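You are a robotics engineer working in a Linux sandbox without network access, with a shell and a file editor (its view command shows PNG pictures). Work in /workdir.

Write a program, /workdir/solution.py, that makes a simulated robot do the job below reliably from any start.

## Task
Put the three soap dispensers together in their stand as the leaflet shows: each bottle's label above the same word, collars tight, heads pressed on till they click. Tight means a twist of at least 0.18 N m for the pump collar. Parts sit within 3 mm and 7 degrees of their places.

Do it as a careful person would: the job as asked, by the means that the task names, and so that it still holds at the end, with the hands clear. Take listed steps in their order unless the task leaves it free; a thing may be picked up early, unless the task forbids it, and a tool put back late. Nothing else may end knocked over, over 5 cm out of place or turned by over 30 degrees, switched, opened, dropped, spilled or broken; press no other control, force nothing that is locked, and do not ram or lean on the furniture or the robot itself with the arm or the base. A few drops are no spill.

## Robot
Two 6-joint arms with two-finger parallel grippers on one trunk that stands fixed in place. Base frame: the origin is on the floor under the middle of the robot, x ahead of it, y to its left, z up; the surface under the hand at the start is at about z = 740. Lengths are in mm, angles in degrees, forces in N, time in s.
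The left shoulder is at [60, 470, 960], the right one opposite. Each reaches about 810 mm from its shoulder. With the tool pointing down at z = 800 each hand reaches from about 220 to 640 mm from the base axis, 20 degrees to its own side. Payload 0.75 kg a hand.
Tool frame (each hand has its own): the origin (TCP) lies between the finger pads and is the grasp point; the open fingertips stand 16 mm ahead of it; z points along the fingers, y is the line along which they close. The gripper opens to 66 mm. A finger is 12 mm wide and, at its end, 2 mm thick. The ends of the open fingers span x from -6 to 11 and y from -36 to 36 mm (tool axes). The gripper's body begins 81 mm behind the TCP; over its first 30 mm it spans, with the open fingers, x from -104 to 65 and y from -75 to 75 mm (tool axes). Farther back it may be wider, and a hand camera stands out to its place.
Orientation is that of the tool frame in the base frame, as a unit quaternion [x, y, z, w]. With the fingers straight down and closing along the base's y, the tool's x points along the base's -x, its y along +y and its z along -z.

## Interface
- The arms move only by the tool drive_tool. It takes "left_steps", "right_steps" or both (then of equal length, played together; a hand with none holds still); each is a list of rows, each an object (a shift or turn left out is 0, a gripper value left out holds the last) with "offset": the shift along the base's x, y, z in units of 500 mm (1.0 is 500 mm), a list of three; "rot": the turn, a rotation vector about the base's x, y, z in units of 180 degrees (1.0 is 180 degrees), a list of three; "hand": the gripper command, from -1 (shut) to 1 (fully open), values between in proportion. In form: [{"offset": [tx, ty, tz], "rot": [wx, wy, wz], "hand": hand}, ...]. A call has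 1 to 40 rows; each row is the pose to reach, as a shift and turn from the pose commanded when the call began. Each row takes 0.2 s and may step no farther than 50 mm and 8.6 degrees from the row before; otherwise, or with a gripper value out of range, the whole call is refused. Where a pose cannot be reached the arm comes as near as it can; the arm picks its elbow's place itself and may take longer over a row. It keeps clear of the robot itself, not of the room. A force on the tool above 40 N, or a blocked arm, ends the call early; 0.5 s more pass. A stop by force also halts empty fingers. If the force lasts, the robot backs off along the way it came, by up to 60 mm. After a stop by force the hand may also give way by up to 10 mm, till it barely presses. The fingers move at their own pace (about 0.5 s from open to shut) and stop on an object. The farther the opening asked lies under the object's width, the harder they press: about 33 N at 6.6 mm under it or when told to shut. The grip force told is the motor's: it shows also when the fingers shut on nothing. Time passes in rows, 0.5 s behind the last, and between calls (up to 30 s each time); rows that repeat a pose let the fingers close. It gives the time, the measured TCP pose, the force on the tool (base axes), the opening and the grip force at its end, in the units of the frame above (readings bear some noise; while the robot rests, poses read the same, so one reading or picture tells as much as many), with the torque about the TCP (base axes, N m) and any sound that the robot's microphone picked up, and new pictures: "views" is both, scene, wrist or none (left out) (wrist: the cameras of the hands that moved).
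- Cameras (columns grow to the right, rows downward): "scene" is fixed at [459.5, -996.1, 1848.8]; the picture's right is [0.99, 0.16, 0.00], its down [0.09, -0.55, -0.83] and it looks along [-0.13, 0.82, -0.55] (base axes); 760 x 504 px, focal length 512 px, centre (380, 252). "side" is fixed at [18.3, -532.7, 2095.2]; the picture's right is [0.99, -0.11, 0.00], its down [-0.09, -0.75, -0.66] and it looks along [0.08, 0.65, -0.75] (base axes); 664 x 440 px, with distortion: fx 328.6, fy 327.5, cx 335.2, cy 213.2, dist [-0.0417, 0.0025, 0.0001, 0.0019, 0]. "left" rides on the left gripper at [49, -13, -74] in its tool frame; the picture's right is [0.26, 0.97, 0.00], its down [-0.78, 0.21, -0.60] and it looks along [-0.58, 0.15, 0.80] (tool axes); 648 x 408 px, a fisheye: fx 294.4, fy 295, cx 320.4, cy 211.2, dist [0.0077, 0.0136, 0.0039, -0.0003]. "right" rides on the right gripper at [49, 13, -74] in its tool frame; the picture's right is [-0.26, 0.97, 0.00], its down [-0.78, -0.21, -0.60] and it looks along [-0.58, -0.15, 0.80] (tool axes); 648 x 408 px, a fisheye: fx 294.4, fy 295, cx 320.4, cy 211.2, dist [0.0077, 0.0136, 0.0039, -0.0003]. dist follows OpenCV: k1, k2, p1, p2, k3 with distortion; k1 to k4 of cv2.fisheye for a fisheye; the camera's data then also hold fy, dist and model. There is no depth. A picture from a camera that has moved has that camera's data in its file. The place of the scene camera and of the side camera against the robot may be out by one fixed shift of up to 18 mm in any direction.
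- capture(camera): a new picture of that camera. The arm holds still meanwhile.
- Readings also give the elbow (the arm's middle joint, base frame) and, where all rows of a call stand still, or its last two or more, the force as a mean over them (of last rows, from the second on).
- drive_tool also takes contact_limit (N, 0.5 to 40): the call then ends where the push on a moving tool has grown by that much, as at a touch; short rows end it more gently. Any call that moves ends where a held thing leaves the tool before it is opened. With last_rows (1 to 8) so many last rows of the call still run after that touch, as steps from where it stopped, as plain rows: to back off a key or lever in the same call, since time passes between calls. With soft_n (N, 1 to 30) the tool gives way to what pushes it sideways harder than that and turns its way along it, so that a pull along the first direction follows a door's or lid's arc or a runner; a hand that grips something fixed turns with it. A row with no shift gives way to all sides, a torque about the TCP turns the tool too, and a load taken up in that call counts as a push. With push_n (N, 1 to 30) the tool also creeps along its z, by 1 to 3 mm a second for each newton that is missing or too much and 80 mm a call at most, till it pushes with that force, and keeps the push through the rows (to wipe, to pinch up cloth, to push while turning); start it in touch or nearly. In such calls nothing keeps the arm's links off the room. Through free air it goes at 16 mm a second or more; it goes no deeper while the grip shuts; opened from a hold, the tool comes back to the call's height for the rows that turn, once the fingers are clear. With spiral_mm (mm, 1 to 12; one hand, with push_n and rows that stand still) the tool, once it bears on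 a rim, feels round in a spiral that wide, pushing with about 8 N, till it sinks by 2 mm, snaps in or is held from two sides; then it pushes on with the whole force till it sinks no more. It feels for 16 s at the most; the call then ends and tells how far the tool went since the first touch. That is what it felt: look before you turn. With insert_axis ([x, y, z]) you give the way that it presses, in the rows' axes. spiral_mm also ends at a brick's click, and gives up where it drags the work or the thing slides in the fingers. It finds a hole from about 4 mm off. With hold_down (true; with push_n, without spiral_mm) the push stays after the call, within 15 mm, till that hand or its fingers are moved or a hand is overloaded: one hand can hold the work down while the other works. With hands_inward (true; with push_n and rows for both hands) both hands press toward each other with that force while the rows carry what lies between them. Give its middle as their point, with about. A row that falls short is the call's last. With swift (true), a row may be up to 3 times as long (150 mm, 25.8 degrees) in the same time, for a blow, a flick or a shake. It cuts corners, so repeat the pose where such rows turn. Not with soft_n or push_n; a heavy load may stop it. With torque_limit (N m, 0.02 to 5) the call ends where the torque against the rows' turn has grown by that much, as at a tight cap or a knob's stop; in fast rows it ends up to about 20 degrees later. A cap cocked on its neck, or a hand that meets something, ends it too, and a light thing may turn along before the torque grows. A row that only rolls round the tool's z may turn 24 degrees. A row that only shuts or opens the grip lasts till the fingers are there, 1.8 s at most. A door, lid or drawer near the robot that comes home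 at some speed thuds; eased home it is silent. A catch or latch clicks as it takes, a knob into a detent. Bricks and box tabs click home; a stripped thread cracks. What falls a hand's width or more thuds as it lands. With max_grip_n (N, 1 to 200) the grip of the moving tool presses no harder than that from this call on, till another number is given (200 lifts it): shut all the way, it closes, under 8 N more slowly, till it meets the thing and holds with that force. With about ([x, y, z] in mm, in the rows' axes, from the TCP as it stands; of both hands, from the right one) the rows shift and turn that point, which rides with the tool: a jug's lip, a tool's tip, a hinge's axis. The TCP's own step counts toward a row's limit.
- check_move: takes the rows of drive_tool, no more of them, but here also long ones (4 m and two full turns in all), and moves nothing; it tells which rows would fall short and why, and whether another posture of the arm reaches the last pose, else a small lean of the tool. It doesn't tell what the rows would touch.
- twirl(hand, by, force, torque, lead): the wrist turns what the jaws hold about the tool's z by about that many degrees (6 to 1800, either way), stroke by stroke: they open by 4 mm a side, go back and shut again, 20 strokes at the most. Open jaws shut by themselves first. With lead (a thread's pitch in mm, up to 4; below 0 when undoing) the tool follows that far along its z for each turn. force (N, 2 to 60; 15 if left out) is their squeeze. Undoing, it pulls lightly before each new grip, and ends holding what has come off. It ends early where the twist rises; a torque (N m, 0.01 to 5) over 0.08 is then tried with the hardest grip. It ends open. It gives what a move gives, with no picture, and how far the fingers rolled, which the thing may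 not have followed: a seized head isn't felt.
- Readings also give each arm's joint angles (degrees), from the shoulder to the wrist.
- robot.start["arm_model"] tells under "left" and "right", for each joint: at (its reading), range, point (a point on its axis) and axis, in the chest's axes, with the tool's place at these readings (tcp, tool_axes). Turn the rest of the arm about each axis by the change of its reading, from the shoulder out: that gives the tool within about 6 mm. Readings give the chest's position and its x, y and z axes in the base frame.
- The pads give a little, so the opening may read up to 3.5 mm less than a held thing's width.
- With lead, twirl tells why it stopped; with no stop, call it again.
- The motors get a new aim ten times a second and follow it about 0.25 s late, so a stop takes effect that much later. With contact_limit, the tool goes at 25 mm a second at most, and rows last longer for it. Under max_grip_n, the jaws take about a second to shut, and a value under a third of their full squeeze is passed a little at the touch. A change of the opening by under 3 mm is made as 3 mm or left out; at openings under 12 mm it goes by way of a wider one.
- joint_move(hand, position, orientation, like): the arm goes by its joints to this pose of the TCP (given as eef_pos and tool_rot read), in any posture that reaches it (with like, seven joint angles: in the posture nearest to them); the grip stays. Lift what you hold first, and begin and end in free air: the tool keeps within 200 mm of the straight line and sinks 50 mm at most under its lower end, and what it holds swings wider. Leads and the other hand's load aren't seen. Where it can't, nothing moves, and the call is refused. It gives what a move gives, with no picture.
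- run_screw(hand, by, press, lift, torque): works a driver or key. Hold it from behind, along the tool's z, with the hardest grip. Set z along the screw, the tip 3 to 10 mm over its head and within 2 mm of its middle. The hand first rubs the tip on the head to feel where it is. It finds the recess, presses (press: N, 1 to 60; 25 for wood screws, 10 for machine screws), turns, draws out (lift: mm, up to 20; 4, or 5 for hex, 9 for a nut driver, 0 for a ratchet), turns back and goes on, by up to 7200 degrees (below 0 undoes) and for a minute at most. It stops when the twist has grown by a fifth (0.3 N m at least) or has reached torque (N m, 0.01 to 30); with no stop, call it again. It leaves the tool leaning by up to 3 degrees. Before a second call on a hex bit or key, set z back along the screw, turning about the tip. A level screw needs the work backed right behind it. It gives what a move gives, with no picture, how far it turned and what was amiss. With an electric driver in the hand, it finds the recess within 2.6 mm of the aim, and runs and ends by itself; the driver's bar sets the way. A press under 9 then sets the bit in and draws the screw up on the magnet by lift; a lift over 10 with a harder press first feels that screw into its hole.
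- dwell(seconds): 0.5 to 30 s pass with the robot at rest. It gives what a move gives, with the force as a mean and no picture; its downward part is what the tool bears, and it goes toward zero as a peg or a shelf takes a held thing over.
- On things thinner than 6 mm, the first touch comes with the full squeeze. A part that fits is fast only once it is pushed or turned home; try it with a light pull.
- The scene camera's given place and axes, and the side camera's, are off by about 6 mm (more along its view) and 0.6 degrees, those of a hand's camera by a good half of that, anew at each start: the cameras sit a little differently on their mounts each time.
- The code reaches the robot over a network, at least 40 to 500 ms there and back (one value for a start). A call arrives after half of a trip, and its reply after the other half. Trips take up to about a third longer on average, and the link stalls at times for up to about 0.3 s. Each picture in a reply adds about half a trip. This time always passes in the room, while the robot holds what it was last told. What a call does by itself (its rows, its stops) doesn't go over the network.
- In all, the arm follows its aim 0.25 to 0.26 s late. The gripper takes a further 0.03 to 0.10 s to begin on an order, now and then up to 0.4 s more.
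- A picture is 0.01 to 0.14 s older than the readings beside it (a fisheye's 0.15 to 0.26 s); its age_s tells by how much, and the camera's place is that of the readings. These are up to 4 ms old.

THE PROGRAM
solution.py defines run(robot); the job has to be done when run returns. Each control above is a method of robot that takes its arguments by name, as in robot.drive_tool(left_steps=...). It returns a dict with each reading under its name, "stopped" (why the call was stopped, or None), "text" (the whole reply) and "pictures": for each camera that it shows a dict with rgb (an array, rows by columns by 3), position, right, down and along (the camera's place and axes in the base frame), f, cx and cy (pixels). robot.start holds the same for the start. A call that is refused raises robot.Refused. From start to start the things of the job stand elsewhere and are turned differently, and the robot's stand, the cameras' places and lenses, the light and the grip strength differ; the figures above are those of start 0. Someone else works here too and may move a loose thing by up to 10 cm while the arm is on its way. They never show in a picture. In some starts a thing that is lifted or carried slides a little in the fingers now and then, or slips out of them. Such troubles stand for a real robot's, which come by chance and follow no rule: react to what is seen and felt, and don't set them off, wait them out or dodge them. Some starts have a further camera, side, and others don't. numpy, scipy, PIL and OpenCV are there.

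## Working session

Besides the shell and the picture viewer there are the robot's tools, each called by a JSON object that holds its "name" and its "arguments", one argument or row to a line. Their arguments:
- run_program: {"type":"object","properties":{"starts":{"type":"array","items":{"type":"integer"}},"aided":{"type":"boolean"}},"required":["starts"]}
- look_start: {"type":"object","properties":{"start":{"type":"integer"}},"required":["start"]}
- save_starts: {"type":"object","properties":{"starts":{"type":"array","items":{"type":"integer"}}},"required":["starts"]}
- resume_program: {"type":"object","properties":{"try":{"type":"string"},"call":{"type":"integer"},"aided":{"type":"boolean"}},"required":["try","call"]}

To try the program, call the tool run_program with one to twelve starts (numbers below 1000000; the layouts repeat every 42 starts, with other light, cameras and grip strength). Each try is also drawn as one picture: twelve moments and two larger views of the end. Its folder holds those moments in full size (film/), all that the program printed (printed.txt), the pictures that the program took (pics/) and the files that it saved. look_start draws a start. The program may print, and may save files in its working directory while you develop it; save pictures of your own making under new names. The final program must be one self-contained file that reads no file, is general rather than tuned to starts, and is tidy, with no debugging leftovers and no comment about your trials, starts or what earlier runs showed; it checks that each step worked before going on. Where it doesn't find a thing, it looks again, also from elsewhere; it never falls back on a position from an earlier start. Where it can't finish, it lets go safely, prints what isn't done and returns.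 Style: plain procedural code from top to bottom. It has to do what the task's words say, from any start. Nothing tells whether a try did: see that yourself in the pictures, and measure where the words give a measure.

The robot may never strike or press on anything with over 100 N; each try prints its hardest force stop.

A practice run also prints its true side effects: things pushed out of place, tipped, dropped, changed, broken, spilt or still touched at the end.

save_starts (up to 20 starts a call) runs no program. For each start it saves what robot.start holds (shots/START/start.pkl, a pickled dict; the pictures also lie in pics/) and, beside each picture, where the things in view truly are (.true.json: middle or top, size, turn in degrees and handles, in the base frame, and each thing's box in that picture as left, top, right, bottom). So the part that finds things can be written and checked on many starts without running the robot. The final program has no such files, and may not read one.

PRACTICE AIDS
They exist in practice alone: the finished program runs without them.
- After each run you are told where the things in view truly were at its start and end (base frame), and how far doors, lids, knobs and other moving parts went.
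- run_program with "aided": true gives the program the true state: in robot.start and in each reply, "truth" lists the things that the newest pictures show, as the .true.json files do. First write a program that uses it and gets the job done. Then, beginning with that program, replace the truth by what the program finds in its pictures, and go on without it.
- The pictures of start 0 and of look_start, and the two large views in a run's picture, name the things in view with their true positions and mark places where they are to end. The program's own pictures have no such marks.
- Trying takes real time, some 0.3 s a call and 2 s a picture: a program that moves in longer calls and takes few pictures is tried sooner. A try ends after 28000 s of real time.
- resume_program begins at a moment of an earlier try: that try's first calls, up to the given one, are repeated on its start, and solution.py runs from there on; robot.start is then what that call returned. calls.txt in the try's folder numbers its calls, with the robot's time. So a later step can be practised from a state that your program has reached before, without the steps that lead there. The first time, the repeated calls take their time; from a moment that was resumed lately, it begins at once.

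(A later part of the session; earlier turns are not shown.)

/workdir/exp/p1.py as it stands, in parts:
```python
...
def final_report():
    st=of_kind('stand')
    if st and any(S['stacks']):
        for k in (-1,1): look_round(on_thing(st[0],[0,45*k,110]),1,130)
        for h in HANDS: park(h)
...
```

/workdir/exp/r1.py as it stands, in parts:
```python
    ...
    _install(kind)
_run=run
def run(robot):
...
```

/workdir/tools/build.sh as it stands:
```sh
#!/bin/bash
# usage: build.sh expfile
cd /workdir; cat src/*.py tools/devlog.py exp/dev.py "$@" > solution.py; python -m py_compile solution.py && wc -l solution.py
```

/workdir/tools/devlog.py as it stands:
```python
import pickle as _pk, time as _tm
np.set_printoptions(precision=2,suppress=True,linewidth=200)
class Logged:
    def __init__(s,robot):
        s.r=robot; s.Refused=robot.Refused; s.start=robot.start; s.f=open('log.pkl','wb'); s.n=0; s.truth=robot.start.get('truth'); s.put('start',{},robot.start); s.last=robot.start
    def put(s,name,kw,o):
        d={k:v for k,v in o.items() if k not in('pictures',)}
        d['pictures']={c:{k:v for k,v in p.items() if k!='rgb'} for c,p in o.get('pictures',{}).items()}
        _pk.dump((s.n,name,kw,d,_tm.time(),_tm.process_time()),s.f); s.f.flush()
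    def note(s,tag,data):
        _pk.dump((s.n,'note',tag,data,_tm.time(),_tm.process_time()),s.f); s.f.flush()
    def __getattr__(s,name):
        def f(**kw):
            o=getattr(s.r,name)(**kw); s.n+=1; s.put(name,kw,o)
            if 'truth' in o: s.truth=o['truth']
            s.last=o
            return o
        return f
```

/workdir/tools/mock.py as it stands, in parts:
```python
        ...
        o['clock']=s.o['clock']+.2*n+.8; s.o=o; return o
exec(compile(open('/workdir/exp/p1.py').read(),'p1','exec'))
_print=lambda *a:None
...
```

View /workdir/view/a.png

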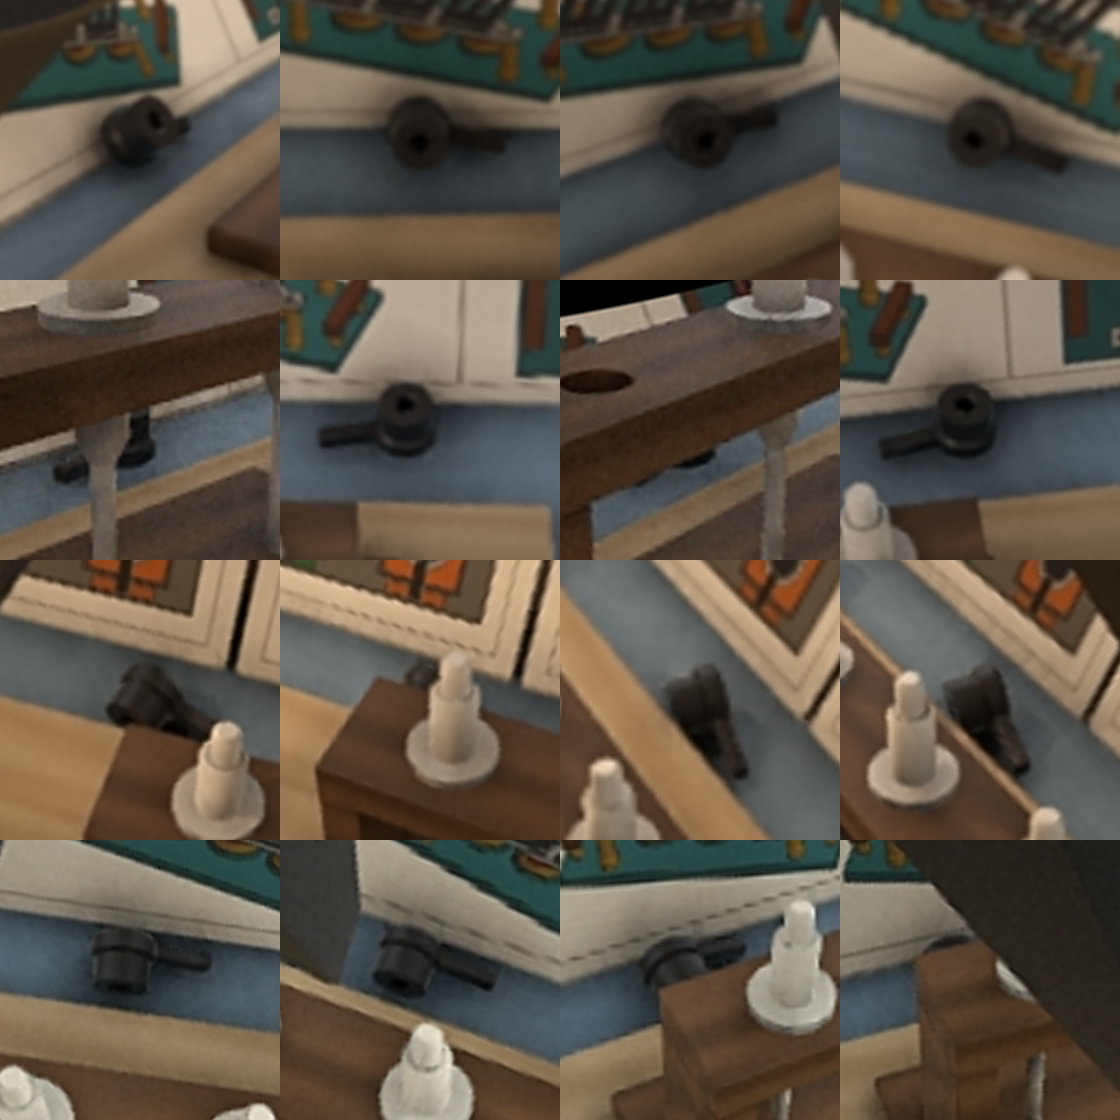

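```bash
cd /workdir && tools/build.sh exp/r1.py && python - <<'EOF'
import re
s=open('/workdir/tools/mock.py').read()
s=s.replace("exec(compile(open('/workdir/exp/p1.py').read(),'p1','exec'))","exec(compile(open('/workdir/exp/%s.py'%os.environ.get('EXP','p1')).read(),'p1','exec'))")
open('/workdir/tools/mock.py','w').write(s)
EOF
EXP=r1 timeout 500 python tools/mock.py 36 35; grep -h "RELAY\|##\|PULL\|VIRT" /tmp/mock/35/dev.txt | cut -c1-150 | tail -22
```

```text
2185 solution.py
Dispenser 1: done
Dispenser 2: done
Dispenser 3: done
36 20 [6, 6, 6] relays 0 pulls 0 troubles 0 calls 109 t 308 cpu 14 []
Trying again, as the spring is out of reach.
Trying again, as the spring is out of reach.
Trying again, as the spring is out of reach.
Trying again, as the spring is out of reach.
Trying again, as the spring is out of reach.
Trying again, as the spring is out of reach.
Trying again, as the spring is out of reach.
Trying again, as the spring is out of reach.
Dispenser 1: not done: head
Dispenser 2: not done: head
Dispenser 3: not done: spring, head
35 20 [5, 5, 4] relays 0 pulls 0 troubles 8 calls 146 t 441 cpu 24 []
90 235s VIRTUAL seal [390.1 474.5 751.5] yaw 1 tilt 0
90 235s VIRTUAL seal [498.1 360.9 750.9] yaw 30 tilt 0
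98 256s VIRTUAL seal [376.1 165.6 750.9] yaw -60 tilt 0
98 256s VIRTUAL pump [ 548.4 -197.   837.9] yaw 0 tilt 0
98 256s VIRTUAL pump [ 550.3 -141.9  837.4] yaw 0 tilt 0
98 256s VIRTUAL pump [552.5 -86.9 837.2] yaw 0 tilt 0
98 256s VIRTUAL collar [471.  430.7 750.9] yaw 60 tilt 0
98 256s VIRTUAL collar [339.1 293.4 751.2] yaw -21 tilt 0
98 256s VIRTUAL collar [417.5 366.3 751.3] yaw -30 tilt 0
98 256s VIRTUAL spring [562.  306.  752.5] yaw 2 tilt 0
98 256s VIRTUAL spring [340.4 412.9 752.6] yaw 30 tilt 0
```

```bash
cd /workdir && python - <<'EOF'
s=open('/workdir/exp/r1.py').read()
s=s[:s.index('_run=run')]+'def final_report(): pass\n'
open('/workdir/exp/r1.py','w').write(s)
s=open('/workdir/tools/mock.py').read()
s=s.replace("exec(compile(open('/workdir/exp/%s.py'%os.environ.get('EXP','p1')).read(),'p1','exec'))","for _e in os.environ.get('EXP','p1').split(): exec(compile(open('/workdir/exp/%s.py'%_e).read(),_e,'exec'))")
open('/workdir/tools/mock.py','w').write(s)
EOF
EXP="p1 r1" timeout 500 python tools/mock.py 35; grep -h "RELAY\|##\|PULL\|VIRT" /tmp/mock/35/dev.txt | cut -c1-150 | tail -18
```

```text
35 20 [5, 5, 4] relays 9 pulls 1 troubles 8 calls 146 t 441 cpu 25 []
98 256s VIRTUAL collar [471.  430.7 750.9] yaw 60 tilt 0
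98 256s VIRTUAL collar [339.1 293.4 751.2] yaw -21 tilt 0
98 256s VIRTUAL collar [417.5 366.3 751.3] yaw -30 tilt 0
98 256s VIRTUAL spring [562.  306.  752.5] yaw 2 tilt 0
98 256s VIRTUAL spring [340.4 412.9 752.6] yaw 30 tilt 0
98 256s RELAY rack [ 549.7 -142.1  750.6] yaw -2 tilt 0 None s0.60 right cost 104 grip -90/-45 to [448.  90. 751.] lean 0 cpu 13
110 299s ## Trying again, as the spring is out of reach.
115 325s ## Trying again, as the spring is out of reach.
119 340s ## Trying again, as the spring is out of reach.
122 351s ## Trying again, as the spring is out of reach.
127 372s ## Trying again, as the spring is out of reach.
130 383s ## Trying again, as the spring is out of reach.
135 405s ## Trying again, as the spring is out of reach.
138 416s ## Trying again, as the spring is out of reach.
138 416s RELAY rack [447.9  89.8 750.9] yaw -2 tilt 0 None s0.65 right cost 104 grip -90/-45 to [ 550. -142.  751.] lean 0 cpu 25
146 441s ## Dispenser 1: not done: head
146 441s ## Dispenser 2: not done: head
146 441s ## Dispenser 3: not done: spring, head
```

```bash
cd /workdir && tools/build.sh exp/p1.py exp/r1.py
```

```text
2221 solution.py
```

{"name": "run_program", "arguments": {
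  "starts": [1092,1093,1109,1120,1128,1102,1123,1124,1110,1096,1116,1127],
  "aided": true
}}

```text
start 1092: the program ran to its end; ended at 570 s after 166 calls; force stops 0; side effects: none; picture: runs/020_start1092/film.png
truly, at the start (base frame, mm): dispenser stand middle [570.0, 168.0, 769.0], turned -107.0 degrees; blue dispenser bottle middle [611.0, 353.0, 805.0], turned -168.0 degrees; neck seal middle [350.0, 453.0, 756.0], turned 12.0 degrees; soap pump middle [543.0, -43.0, 816.0], turned -90.0 degrees; pump spring middle [293.0, 94.0, 760.0], turned -61.0 degrees; green dispenser bottle middle [601.0, 712.0, 765.0], turned -17.0 degrees; neck seal middle [416.0, 357.0, 756.0], turned -39.0 degrees; soap pump middle [542.0, -98.0, 816.0], turned -90.0 degrees; pump spring middle [466.0, -13.0, 760.0], turned -67.0 degrees; orange dispenser bottle middle [432.0, 260.0, 805.0], turned -178.0 degrees; neck seal middle [401.0, 439.0, 756.0], turned -73.0 degrees; soap pump middle [542.0, -153.0, 816.0], turned -90.0 degrees; pump spring middle [405.0, 31.0, 760.0], turned -5.0 degrees; pump collar middle [325.0, 326.0, 761.0], turned -8.0 degrees; pump head middle [425.0, 129.0, 762.0], turned -161.0 degrees; pump collar middle [508.0, 519.0, 761.0], turned 137.0 degrees
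truly, at the end (base frame, mm): dispenser stand middle [321.0, -53.0, 769.0], turned -90.0 degrees; blue dispenser bottle middle [321.0, 38.0, 817.0], turned -90.0 degrees; neck seal middle [350.0, 453.0, 756.0], turned 12.0 degrees; soap pump middle [542.0, -44.0, 816.0], turned -90.0 degrees; pump spring middle [385.0, 591.0, 760.0], turned 29.0 degrees; green dispenser bottle middle [321.0, -52.0, 817.0], turned -90.0 degrees; neck seal middle [416.0, 356.0, 756.0], turned -39.0 degrees; soap pump middle [542.0, -99.0, 816.0], turned -90.0 degrees; pump spring middle [466.0, -13.0, 760.0], turned -67.0 degrees; orange dispenser bottle middle [321.0, -143.0, 817.0], turned -90.0 degrees; neck seal middle [401.0, 438.0, 756.0], turned -73.0 degrees; soap pump middle [541.0, -154.0, 816.0], turned -90.0 degrees; pump spring middle [479.0, 589.0, 760.0], turned 66.0 degrees; pump collar middle [325.0, 326.0, 761.0], turned -8.0 degrees; pump head middle [548.0, 588.0, 762.0], turned -92.0 degrees; pump collar middle [508.0, 519.0, 761.0], turned 137.0 degrees
Dispenser 1: done
Dispenser 2: done
Dispenser 3: done

start 1093: the program ran to its end; ended at 544 s after 160 calls; force stops 2, the hardest at 40 N; side effects: none; picture: runs/020_start1093/film.png
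truly, at the start (base frame, mm): dispenser stand middle [466.0, 189.0, 769.0], turned -101.0 degrees; blue dispenser bottle middle [587.0, 471.0, 805.0], turned -105.0 degrees; neck seal middle [440.0, 383.0, 756.0], turned 101.0 degrees; soap pump middle [549.0, -55.0, 816.0], turned -90.0 degrees; pump spring middle [384.0, -196.0, 760.0], turned 96.0 degrees; green dispenser bottle middle [608.0, 680.0, 765.0], turned -81.0 degrees; neck seal middle [405.0, 567.0, 756.0], turned -101.0 degrees; soap pump middle [549.0, -110.0, 816.0], turned -90.0 degrees; pump spring middle [579.0, 94.0, 760.0], turned -23.0 degrees; orange dispenser bottle middle [374.0, 397.0, 805.0], turned -17.0 degrees; neck seal middle [286.0, 359.0, 756.0], turned 156.0 degrees; soap pump middle [549.0, -165.0, 816.0], turned -90.0 degrees; pump collar middle [468.0, 558.0, 761.0], turned 134.0 degrees; pump head middle [596.0, 253.0, 762.0], turned 79.0 degrees; pump collar middle [331.0, 484.0, 761.0], turned 120.0 degrees; pump head middle [329.0, -175.0, 762.0], turned -24.0 degrees
truly, at the end (base frame, mm): dispenser stand middle [318.0, -50.0, 769.0], turned -90.0 degrees; blue dispenser bottle middle [318.0, 40.0, 817.0], turned -90.0 degrees; neck seal middle [440.0, 383.0, 756.0], turned 101.0 degrees; soap pump middle [547.0, -57.0, 816.0], turned -49.0 degrees; pump spring middle [428.0, -228.0, 760.0], turned 85.0 degrees; green dispenser bottle middle [318.0, -50.0, 817.0], turned -90.0 degrees; soap pump middle [548.0, -110.0, 816.0], turned -95.0 degrees; pump spring middle [579.0, 94.0, 760.0], turned -23.0 degrees; orange dispenser bottle middle [318.0, -140.0, 817.0], turned -90.0 degrees; soap pump middle [549.0, -165.0, 816.0], turned -106.0 degrees; pump spring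 middle [494.0, -226.0, 760.0], turned -107.0 degrees; pump collar middle [468.0, 558.0, 761.0], turned 134.0 degrees; pump head middle [596.0, 253.0, 762.0], turned 79.0 degrees; pump collar middle [331.0, 484.0, 761.0], turned 120.0 degrees; pump head middle [436.0, -155.0, 762.0], turned -30.0 degrees; pump collar middle [610.0, 186.0, 761.0], turned 127.0 degrees
Dispenser 1: done
Dispenser 2: done
Dispenser 3: done

start 1109: the program ran to its end; ended at 892 s after 199 calls; force stops 0; side effects: none; picture: runs/020_start1109/film.png
truly, at the start (base frame, mm): dispenser stand middle [522.0, -24.0, 769.0], turned 95.0 degrees; blue dispenser bottle middle [396.0, 343.0, 805.0], turned -162.0 degrees; neck seal middle [423.0, 263.0, 756.0], turned -94.0 degrees; soap pump middle [507.0, -278.0, 816.0], turned -89.0 degrees; pump spring middle [337.0, 91.0, 760.0], turned -8.0 degrees; green dispenser bottle middle [612.0, 185.0, 794.0], turned 180.0 degrees; neck seal middle [343.0, 174.0, 756.0], turned -135.0 degrees; soap pump middle [508.0, -333.0, 816.0], turned -89.0 degrees; pump spring middle [312.0, -410.0, 760.0], turned 124.0 degrees; orange dispenser bottle middle [374.0, -135.0, 805.0], turned 145.0 degrees; neck seal middle [292.0, 211.0, 756.0], turned -173.0 degrees; soap pump middle [509.0, -388.0, 816.0], turned -89.0 degrees; pump spring middle [375.0, 79.0, 760.0], turned 13.0 degrees; pump collar middle [504.0, 406.0, 757.0], turned 143.0 degrees; pump head middle [317.0, -266.0, 762.0], turned 151.0 degrees; pump collar middle [437.0, 0.0, 761.0], turned 37.0 degrees
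truly, at the end (base frame, mm): dispenser stand middle [302.0, -50.0, 769.0], turned 89.0 degrees; blue dispenser bottle middle [302.0, -140.0, 817.0], turned 89.0 degrees; neck seal middle [423.0, 263.0, 756.0], turned -94.0 degrees; soap pump middle [505.0, -276.0, 816.0], turned -87.0 degrees; pump spring middle [497.0, 275.0, 760.0], turned 13.0 degrees; green dispenser bottle middle [302.0, -49.0, 817.0], turned 89.0 degrees; neck seal middle [343.0, 174.0, 756.0], turned -135.0 degrees; soap pump middle [506.0, -330.0, 816.0], turned -89.0 degrees; pump spring middle [312.0, -410.0, 760.0], turned 124.0 degrees; orange dispenser bottle middle [304.0, 40.0, 817.0], turned 89.0 degrees; soap pump middle [507.0, -385.0, 816.0], turned -88.0 degrees; pump spring middle [470.0, 218.0, 760.0], turned 40.0 degrees; pump collar middle [499.0, 358.0, 761.0], turned 73.0 degrees; pump head middle [317.0, -266.0, 762.0], turned 151.0 degrees; pump collar middle [417.0, 163.0, 761.0], turned 32.0 degrees; pump head middle [613.0, -304.0, 753.0], turned 161.0 degrees
Dispenser 1: done
Dispenser 2: done
Dispenser 3: not done: head

start 1120: the program ran to its end; ended at 915 s after 203 calls; force stops 0; side effects: none; picture: runs/020_start1120/film.png
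truly, at the start (base frame, mm): dispenser stand middle [509.0, 80.0, 769.0], turned -89.0 degrees; blue dispenser bottle middle [455.0, 386.0, 805.0], turned -112.0 degrees; neck seal middle [519.0, 307.0, 756.0], turned 116.0 degrees; soap pump middle [552.0, -154.0, 816.0], turned -89.0 degrees; pump spring middle [571.0, 81.0, 760.0], turned 180.0 degrees; green dispenser bottle middle [479.0, 548.0, 800.0], turned 46.0 degrees; neck seal middle [407.0, 163.0, 756.0], turned -90.0 degrees; soap pump middle [553.0, -209.0, 816.0], turned -89.0 degrees; pump spring middle [427.0, 53.0, 760.0], turned -117.0 degrees; orange dispenser bottle middle [314.0, 79.0, 805.0], turned -75.0 degrees; neck seal middle [364.0, 275.0, 756.0], turned -4.0 degrees; soap pump middle [554.0, -264.0, 816.0], turned -89.0 degrees; pump spring middle [348.0, -261.0, 760.0], turned -15.0 degrees; pump collar middle [392.0, 471.0, 761.0], turned -139.0 degrees; pump head middle [296.0, -38.0, 762.0], turned 31.0 degrees; pump collar middle [349.0, 341.0, 761.0], turned -43.0 degrees
truly, at the end (base frame, mm): dispenser stand middle [324.0, -51.0, 769.0], turned -90.0 degrees; blue dispenser bottle middle [324.0, 40.0, 817.0], turned -90.0 degrees; soap pump middle [552.0, -155.0, 816.0], turned -90.0 degrees; pump spring middle [571.0, 81.0, 760.0], turned 180.0 degrees; green dispenser bottle middle [323.0, -51.0, 817.0], turned -90.0 degrees; soap pump middle [552.0, -210.0, 816.0], turned -90.0 degrees; orange dispenser bottle middle [324.0, -141.0, 817.0], turned -89.0 degrees; soap pump middle [552.0, -265.0, 816.0], turned -90.0 degrees; pump spring middle [348.0, -261.0, 760.0], turned -15.0 degrees; pump collar middle [392.0, 470.0, 761.0], turned -139.0 degrees; pump head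 middle [421.0, -239.0, 762.0], turned -32.0 degrees; pump collar middle [349.0, 341.0, 761.0], turned -43.0 degrees; pump head middle [637.0, -117.0, 749.0], turned 43.0 degrees; pump collar middle [363.0, 161.0, 761.0], turned 74.0 degrees; pump head middle [467.0, -131.0, 762.0], turned 60.0 degrees; pump holder middle [551.0, -210.0, 794.0], turned -90.0 degrees
Dispenser 1: done
Dispenser 2: done
Dispenser 3: not done: head

start 1128: the program ran to its end; ended at 729 s after 197 calls; force stops 0; side effects: none; picture: runs/020_start1128/film.png
truly, at the start (base frame, mm): dispenser stand middle [509.0, 68.0, 769.0], turned -89.0 degrees; blue dispenser bottle middle [664.0, 174.0, 795.0], turned 0.0 degrees; neck seal middle [353.0, 462.0, 756.0], turned 84.0 degrees; soap pump middle [554.0, -166.0, 816.0], turned -89.0 degrees; pump spring middle [464.0, 289.0, 760.0], turned -158.0 degrees; green dispenser bottle middle [512.0, 354.0, 805.0], turned -54.0 degrees; neck seal middle [370.0, 112.0, 756.0], turned -68.0 degrees; soap pump middle [555.0, -221.0, 816.0], turned -89.0 degrees; pump spring middle [603.0, 66.0, 760.0], turned 74.0 degrees; orange dispenser bottle middle [547.0, 468.0, 805.0], turned 102.0 degrees; neck seal middle [322.0, 317.0, 756.0], turned 122.0 degrees; soap pump middle [556.0, -276.0, 816.0], turned -89.0 degrees; pump spring middle [624.0, -121.0, 760.0], turned -86.0 degrees; pump collar middle [315.0, -29.0, 761.0], turned -137.0 degrees; pump head middle [413.0, -274.0, 762.0], turned -47.0 degrees; pump collar middle [390.0, 201.0, 761.0], turned 116.0 degrees
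truly, at the end (base frame, mm): dispenser stand middle [316.0, -50.0, 769.0], turned -88.0 degrees; blue dispenser bottle middle [312.0, 40.0, 817.0], turned -88.0 degrees; neck seal middle [353.0, 462.0, 756.0], turned 84.0 degrees; soap pump middle [433.0, 113.0, 816.0], turned -98.0 degrees; pump spring middle [464.0, 289.0, 760.0], turned -158.0 degrees; green dispenser bottle middle [315.0, -49.0, 817.0], turned -88.0 degrees; neck seal middle [376.0, 279.0, 756.0], turned -52.0 degrees; soap pump middle [432.0, 60.0, 816.0], turned -150.0 degrees; pump spring middle [603.0, 66.0, 760.0], turned 74.0 degrees; orange dispenser bottle middle [319.0, -139.0, 817.0], turned -87.0 degrees; neck seal middle [322.0, 316.0, 756.0], turned 122.0 degrees; soap pump middle [436.0, 5.0, 816.0], turned -71.0 degrees; pump spring middle [490.0, -211.0, 760.0], turned -122.0 degrees; pump collar middle [312.0, 237.0, 761.0], turned -122.0 degrees; pump head middle [413.0, -274.0, 762.0], turned -47.0 degrees; pump collar middle [390.0, 201.0, 761.0], turned 116.0 degrees
Dispenser 1: done
Dispenser 2: done
Dispenser 3: done

start 1102: the program ran to its end; ended at 600 s after 188 calls; force stops 0; side effects: none; picture: runs/020_start1102/film.png
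truly, at the start (base frame, mm): dispenser stand middle [511.0, 99.0, 769.0], turned 0.0 degrees; blue dispenser bottle middle [331.0, 509.0, 805.0], turned -2.0 degrees; neck seal middle [387.0, 297.0, 756.0], turned -149.0 degrees; soap pump middle [568.0, -47.0, 816.0], turned -89.0 degrees; pump spring middle [636.0, 276.0, 760.0], turned -54.0 degrees; green dispenser bottle middle [573.0, 495.0, 805.0], turned 59.0 degrees; neck seal middle [373.0, 452.0, 756.0], turned 46.0 degrees; soap pump middle [569.0, -102.0, 816.0], turned -89.0 degrees; pump spring middle [355.0, -210.0, 760.0], turned -164.0 degrees; orange dispenser bottle middle [571.0, 590.0, 805.0], turned 24.0 degrees; neck seal middle [469.0, 620.0, 756.0], turned 94.0 degrees; soap pump middle [569.0, -157.0, 816.0], turned -89.0 degrees; pump spring middle [595.0, 197.0, 760.0], turned 107.0 degrees; pump collar middle [321.0, 445.0, 761.0], turned -16.0 degrees; pump head middle [606.0, -252.0, 762.0], turned 71.0 degrees; pump collar middle [317.0, 64.0, 761.0], turned 74.0 degrees
truly, at the end (base frame, mm): dispenser stand middle [333.0, -60.0, 769.0], turned -90.0 degrees; blue dispenser bottle middle [333.0, 30.0, 817.0], turned -89.0 degrees; neck seal middle [453.0, 354.0, 756.0], turned -134.0 degrees; soap pump middle [568.0, -47.0, 816.0], turned -89.0 degrees; pump spring middle [506.0, 228.0, 760.0], turned -68.0 degrees; green dispenser bottle middle [333.0, -61.0, 817.0], turned -90.0 degrees; neck seal middle [373.0, 452.0, 756.0], turned 46.0 degrees; soap pump middle [568.0, -102.0, 816.0], turned -89.0 degrees; pump spring middle [443.0, -149.0, 760.0], turned -155.0 degrees; orange dispenser bottle middle [333.0, -150.0, 817.0], turned -89.0 degrees; neck seal middle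 [484.0, 604.0, 756.0], turned 90.0 degrees; soap pump middle [569.0, -157.0, 816.0], turned -89.0 degrees; pump spring middle [548.0, 367.0, 760.0], turned 122.0 degrees; pump collar middle [321.0, 445.0, 761.0], turned -16.0 degrees; pump head middle [560.0, -373.0, 750.0], turned 89.0 degrees; pump collar middle [404.0, 592.0, 761.0], turned 155.0 degrees
Dispenser 1: done
Dispenser 2: done
Dispenser 3: done

start 1123: the program ran to its end; ended at 362 s after 112 calls; force stops 0; side effects: none; picture: runs/020_start1123/film.png
truly, at the start (base frame, mm): dispenser stand middle [512.0, -76.0, 768.0], turned -179.0 degrees; blue dispenser bottle middle [496.0, 91.0, 805.0], turned 10.0 degrees; neck seal middle [300.0, 9.0, 756.0], turned -65.0 degrees; soap pump middle [546.0, -274.0, 816.0], turned -90.0 degrees; pump spring middle [420.0, -148.0, 760.0], turned -176.0 degrees; green dispenser bottle middle [618.0, 120.0, 805.0], turned 71.0 degrees; neck seal middle [334.0, 127.0, 756.0], turned -16.0 degrees; soap pump middle [545.0, -329.0, 816.0], turned -90.0 degrees; pump spring middle [407.0, 190.0, 760.0], turned -103.0 degrees; orange dispenser bottle middle [581.0, 363.0, 805.0], turned 122.0 degrees; neck seal middle [583.0, 295.0, 756.0], turned -117.0 degrees; soap pump middle [545.0, -384.0, 816.0], turned -90.0 degrees; pump spring middle [293.0, 99.0, 760.0], turned -167.0 degrees; pump collar middle [341.0, 333.0, 761.0], turned 73.0 degrees; pump head middle [352.0, -172.0, 762.0], turned -123.0 degrees; pump collar middle [421.0, -191.0, 761.0], turned -88.0 degrees
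truly, at the end (base frame, mm): dispenser stand middle [630.0, 15.0, 766.0], turned 102.0 degrees; blue dispenser bottle middle [500.0, 232.0, 805.0], turned 149.0 degrees; neck seal middle [399.0, -453.0, 756.0], turned -125.0 degrees; soap pump middle [545.0, -274.0, 816.0], turned -90.0 degrees; pump spring middle [344.0, -369.0, 760.0], turned 139.0 degrees; green dispenser bottle middle [474.0, 344.0, 805.0], turned 29.0 degrees; neck seal middle [295.0, 223.0, 756.0], turned -15.0 degrees; soap pump middle [545.0, -329.0, 816.0], turned -90.0 degrees; pump spring middle [407.0, 190.0, 760.0], turned -103.0 degrees; orange dispenser bottle middle [581.0, 363.0, 805.0], turned 122.0 degrees; soap pump middle [545.0, -384.0, 816.0], turned -90.0 degrees; pump spring middle [322.0, 164.0, 760.0], turned -152.0 degrees; pump collar middle [341.0, 333.0, 761.0], turned 73.0 degrees; pump head middle [309.0, -264.0, 762.0], turned -60.0 degrees; pump collar middle [421.0, -191.0, 761.0], turned -88.0 degrees; pump head middle [387.0, -535.0, 750.0], turned -90.0 degrees
Dispenser 1: not done: bottle, seal, pump, collar, spring, head
Dispenser 2: not done: bottle, seal, pump, collar, spring, head
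Dispenser 3: not done: bottle, seal, pump, collar, spring, head

start 1124: the program ran to its end; ended at 592 s after 189 calls; force stops 0; side effects: none; picture: runs/020_start1124/film.png
truly, at the start (base frame, mm): dispenser stand middle [417.0, 202.0, 769.0], turned 5.0 degrees; blue dispenser bottle middle [618.0, 381.0, 805.0], turned 62.0 degrees; neck seal middle [490.0, 459.0, 756.0], turned -38.0 degrees; soap pump middle [561.0, -66.0, 816.0], turned -90.0 degrees; pump spring middle [655.0, 295.0, 748.0], turned 86.0 degrees; green dispenser bottle middle [347.0, 436.0, 805.0], turned 93.0 degrees; soap pump middle [562.0, -121.0, 816.0], turned -90.0 degrees; pump spring middle [401.0, 71.0, 760.0], turned -176.0 degrees; orange dispenser bottle middle [422.0, 564.0, 805.0], turned 145.0 degrees; neck seal middle [312.0, 117.0, 756.0], turned 120.0 degrees; soap pump middle [562.0, -176.0, 816.0], turned -90.0 degrees; pump spring middle [439.0, -298.0, 748.0], turned -35.0 degrees; pump collar middle [516.0, 335.0, 761.0], turned 6.0 degrees; pump head middle [615.0, 68.0, 762.0], turned 162.0 degrees; pump collar middle [310.0, 33.0, 761.0], turned -36.0 degrees; pump head middle [303.0, -90.0, 762.0], turned 176.0 degrees
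truly, at the end (base frame, mm): dispenser stand middle [329.0, -48.0, 769.0], turned 90.0 degrees; blue dispenser bottle middle [329.0, -138.0, 817.0], turned 90.0 degrees; neck seal middle [490.0, 459.0, 756.0], turned -38.0 degrees; soap pump middle [561.0, -66.0, 816.0], turned -90.0 degrees; pump spring middle [378.0, 170.0, 760.0], turned 35.0 degrees; green dispenser bottle middle [328.0, -48.0, 817.0], turned 90.0 degrees; soap pump middle [562.0, -121.0, 816.0], turned -90.0 degrees; pump spring middle [441.0, 349.0, 760.0], turned 173.0 degrees; orange dispenser bottle middle [328.0, 42.0, 817.0], turned 90.0 degrees; neck seal middle [372.0, 337.0, 756.0], turned 165.0 degrees; soap pump middle [562.0, -176.0, 816.0], turned -90.0 degrees; pump spring middle [391.0, -252.0, 760.0], turned -31.0 degrees; pump collar middle [516.0, 335.0, 761.0], turned 6.0 degrees; pump head middle [492.0, 259.0, 762.0], turned 129.0 degrees; pump collar middle [319.0, 212.0, 761.0], turned -45.0 degrees; pump head middle [450.0, -88.0, 762.0], turned 150.0 degrees
Dispenser 1: done
Dispenser 2: done
Dispenser 3: done

start 1110: the program ran to its end; ended at 857 s after 185 calls; force stops 0; side effects: none; picture: runs/020_start1110/film.png
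truly, at the start (base frame, mm): dispenser stand middle [520.0, 178.0, 769.0], turned -91.0 degrees; blue dispenser bottle middle [400.0, 534.0, 805.0], turned -91.0 degrees; neck seal middle [453.0, 617.0, 756.0], turned -24.0 degrees; soap pump middle [557.0, -57.0, 816.0], turned -91.0 degrees; pump spring middle [425.0, 123.0, 760.0], turned 17.0 degrees; green dispenser bottle middle [356.0, 441.0, 805.0], turned -22.0 degrees; neck seal middle [598.0, 250.0, 756.0], turned -159.0 degrees; soap pump middle [556.0, -112.0, 816.0], turned -91.0 degrees; pump spring middle [296.0, 13.0, 760.0], turned 176.0 degrees; orange dispenser bottle middle [407.0, 240.0, 805.0], turned -19.0 degrees; neck seal middle [421.0, 74.0, 756.0], turned 128.0 degrees; soap pump middle [555.0, -167.0, 816.0], turned -91.0 degrees; pump spring middle [394.0, -207.0, 760.0], turned -139.0 degrees; pump collar middle [322.0, 322.0, 761.0], turned -110.0 degrees; pump head middle [653.0, 170.0, 749.0], turned 107.0 degrees; pump collar middle [626.0, 421.0, 761.0], turned 123.0 degrees
truly, at the end (base frame, mm): dispenser stand middle [339.0, -43.0, 769.0], turned -89.0 degrees; blue dispenser bottle middle [337.0, 47.0, 817.0], turned -89.0 degrees; neck seal middle [393.0, 166.0, 756.0], turned -85.0 degrees; soap pump middle [557.0, -58.0, 816.0], turned -91.0 degrees; pump spring middle [568.0, 486.0, 760.0], turned 61.0 degrees; green dispenser bottle middle [338.0, -43.0, 817.0], turned -89.0 degrees; neck seal middle [598.0, 250.0, 756.0], turned -159.0 degrees; soap pump middle [556.0, -113.0, 816.0], turned -91.0 degrees; orange dispenser bottle middle [340.0, -133.0, 817.0], turned -89.0 degrees; neck seal middle [395.0, 331.0, 756.0], turned 158.0 degrees; soap pump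 middle [555.0, -168.0, 816.0], turned -91.0 degrees; pump spring middle [421.0, -241.0, 760.0], turned -153.0 degrees; pump collar middle [322.0, 321.0, 761.0], turned -110.0 degrees; pump head middle [653.0, 170.0, 749.0], turned 107.0 degrees; pump collar middle [626.0, 420.0, 761.0], turned 123.0 degrees; pump head middle [460.0, -324.0, 750.0], turned -90.0 degrees
Dispenser 1: done
Dispenser 2: not done: head
Dispenser 3: done

start 1096: the program ran to its end; ended at 508 s after 143 calls; force stops 0; side effects: none; picture: runs/020_start1096/film.png
truly, at the start (base frame, mm): dispenser stand middle [506.0, 247.0, 769.0], turned 86.0 degrees; blue dispenser bottle middle [381.0, 565.0, 805.0], turned -168.0 degrees; neck seal middle [639.0, 390.0, 751.0], turned -43.0 degrees; soap pump middle [552.0, -24.0, 816.0], turned -91.0 degrees; green dispenser bottle middle [508.0, 526.0, 805.0], turned 162.0 degrees; neck seal middle [324.0, 393.0, 756.0], turned 160.0 degrees; soap pump middle [551.0, -79.0, 816.0], turned -91.0 degrees; pump spring middle [460.0, -17.0, 760.0], turned -46.0 degrees; orange dispenser bottle middle [324.0, 330.0, 805.0], turned -13.0 degrees; neck seal middle [396.0, 397.0, 756.0], turned 174.0 degrees; soap pump middle [550.0, -134.0, 816.0], turned -91.0 degrees; pump spring middle [411.0, 239.0, 760.0], turned 10.0 degrees; pump collar middle [626.0, 216.0, 761.0], turned 39.0 degrees; pump head middle [325.0, 241.0, 762.0], turned -178.0 degrees; pump collar middle [468.0, 629.0, 761.0], turned 11.0 degrees; pump head middle [370.0, 65.0, 762.0], turned -115.0 degrees
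truly, at the end (base frame, mm): dispenser stand middle [325.0, -43.0, 769.0], turned 90.0 degrees; blue dispenser bottle middle [324.0, -132.0, 817.0], turned 89.0 degrees; neck seal middle [402.0, 162.0, 756.0], turned -147.0 degrees; soap pump middle [552.0, -25.0, 816.0], turned -91.0 degrees; green dispenser bottle middle [325.0, -42.0, 817.0], turned 90.0 degrees; neck seal middle [324.0, 393.0, 756.0], turned 160.0 degrees; soap pump middle [551.0, -80.0, 816.0], turned -91.0 degrees; pump spring middle [459.0, -263.0, 748.0], turned -41.0 degrees; orange dispenser bottle middle [325.0, 48.0, 817.0], turned 90.0 degrees; neck seal middle [396.0, 397.0, 756.0], turned 174.0 degrees; soap pump middle [550.0, -135.0, 816.0], turned -91.0 degrees; pump collar middle [478.0, 215.0, 761.0], turned 9.0 degrees; pump head middle [325.0, 241.0, 762.0], turned -178.0 degrees; pump collar middle [468.0, 629.0, 761.0], turned 11.0 degrees; pump head middle [545.0, 438.0, 762.0], turned -89.0 degrees; pump collar middle [543.0, 619.0, 761.0], turned -87.0 degrees
Dispenser 1: done
Dispenser 2: done
Dispenser 3: done

start 1116: the program ran to its end; ended at 749 s after 187 calls; force stops 2, the hardest at 40 N; side effects: none; picture: runs/020_start1116/film.png
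truly, at the start (base frame, mm): dispenser stand middle [476.0, 330.0, 769.0], turned -84.0 degrees; blue dispenser bottle middle [612.0, 440.0, 805.0], turned -28.0 degrees; soap pump middle [543.0, 27.0, 816.0], turned -90.0 degrees; pump spring middle [652.0, 265.0, 748.0], turned 20.0 degrees; green dispenser bottle middle [584.0, 659.0, 805.0], turned 22.0 degrees; neck seal middle [387.0, 412.0, 756.0], turned 21.0 degrees; soap pump middle [543.0, -28.0, 816.0], turned -90.0 degrees; pump spring middle [464.0, 15.0, 760.0], turned -34.0 degrees; orange dispenser bottle middle [318.0, 532.0, 805.0], turned 128.0 degrees; neck seal middle [295.0, 468.0, 756.0], turned 120.0 degrees; soap pump middle [543.0, -83.0, 816.0], turned -90.0 degrees; pump collar middle [306.0, 258.0, 761.0], turned 100.0 degrees; pump head middle [376.0, 101.0, 762.0], turned 133.0 degrees; pump collar middle [322.0, 166.0, 761.0], turned 79.0 degrees; pump head middle [655.0, -112.0, 750.0], turned 10.0 degrees; pump collar middle [346.0, 608.0, 761.0], turned 87.0 degrees
truly, at the end (base frame, mm): dispenser stand middle [322.0, -43.0, 769.0], turned -89.0 degrees; blue dispenser bottle middle [321.0, 48.0, 817.0], turned -89.0 degrees; soap pump middle [539.0, 25.0, 816.0], turned -110.0 degrees; green dispenser bottle middle [323.0, -43.0, 817.0], turned -90.0 degrees; soap pump middle [539.0, -30.0, 816.0], turned -105.0 degrees; pump spring middle [464.0, 14.0, 760.0], turned -34.0 degrees; orange dispenser bottle middle [324.0, -133.0, 817.0], turned -89.0 degrees; soap pump middle [542.0, -87.0, 816.0], turned -129.0 degrees; pump collar middle [306.0, 258.0, 761.0], turned 100.0 degrees; pump head middle [550.0, 539.0, 762.0], turned -77.0 degrees; pump collar middle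 [485.0, 640.0, 761.0], turned 167.0 degrees; pump head middle [655.0, -112.0, 750.0], turned 10.0 degrees; pump collar middle [345.0, 608.0, 761.0], turned 87.0 degrees; pump head middle [422.0, 523.0, 762.0], turned -60.0 degrees; dispenser board middle [444.0, 262.0, 746.0], turned -90.0 degrees
Dispenser 1: done
Dispenser 2: done
Dispenser 3: not done: head

start 1127: the program ran to its end; ended at 500 s after 146 calls; force stops 0; side effects: none; picture: runs/020_start1127/film.png
truly, at the start (base frame, mm): dispenser stand middle [521.0, 149.0, 769.0], turned -92.0 degrees; blue dispenser bottle middle [617.0, 267.0, 805.0], turned 125.0 degrees; neck seal middle [390.0, 474.0, 756.0], turned 70.0 degrees; soap pump middle [552.0, -87.0, 816.0], turned -92.0 degrees; pump spring middle [341.0, 413.0, 760.0], turned 154.0 degrees; green dispenser bottle middle [517.0, 664.0, 765.0], turned 129.0 degrees; neck seal middle [327.0, 163.0, 756.0], turned -78.0 degrees; soap pump middle [550.0, -142.0, 816.0], turned -92.0 degrees; pump spring middle [561.0, 306.0, 760.0], turned -1.0 degrees; orange dispenser bottle middle [470.0, 579.0, 805.0], turned -81.0 degrees; neck seal middle [642.0, 370.0, 756.0], turned -165.0 degrees; soap pump middle [548.0, -197.0, 816.0], turned -92.0 degrees; pump spring middle [636.0, -113.0, 748.0], turned 78.0 degrees; pump collar middle [417.0, 366.0, 761.0], turned 2.0 degrees; pump head middle [316.0, -99.0, 762.0], turned -124.0 degrees; pump collar middle [339.0, 293.0, 761.0], turned 9.0 degrees
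truly, at the end (base frame, mm): dispenser stand middle [330.0, -47.0, 769.0], turned -91.0 degrees; blue dispenser bottle middle [331.0, 43.0, 817.0], turned -91.0 degrees; neck seal middle [390.0, 474.0, 756.0], turned 70.0 degrees; soap pump middle [553.0, -88.0, 816.0], turned -92.0 degrees; pump spring middle [341.0, 413.0, 760.0], turned 154.0 degrees; green dispenser bottle middle [329.0, -47.0, 817.0], turned -91.0 degrees; neck seal middle [498.0, 361.0, 756.0], turned -41.0 degrees; soap pump middle [551.0, -143.0, 816.0], turned -92.0 degrees; pump spring middle [561.0, 305.0, 760.0], turned -1.0 degrees; orange dispenser bottle middle [329.0, -137.0, 817.0], turned -91.0 degrees; neck seal middle [553.0, 459.0, 756.0], turned -160.0 degrees; soap pump middle [549.0, -198.0, 816.0], turned -92.0 degrees; pump spring middle [487.0, -211.0, 760.0], turned -149.0 degrees; pump collar middle [417.0, 366.0, 761.0], turned 2.0 degrees; pump head middle [541.0, -255.0, 762.0], turned -90.0 degrees; pump collar middle [339.0, 293.0, 761.0], turned 9.0 degrees
Dispenser 1: done
Dispenser 2: done
Dispenser 3: done
```

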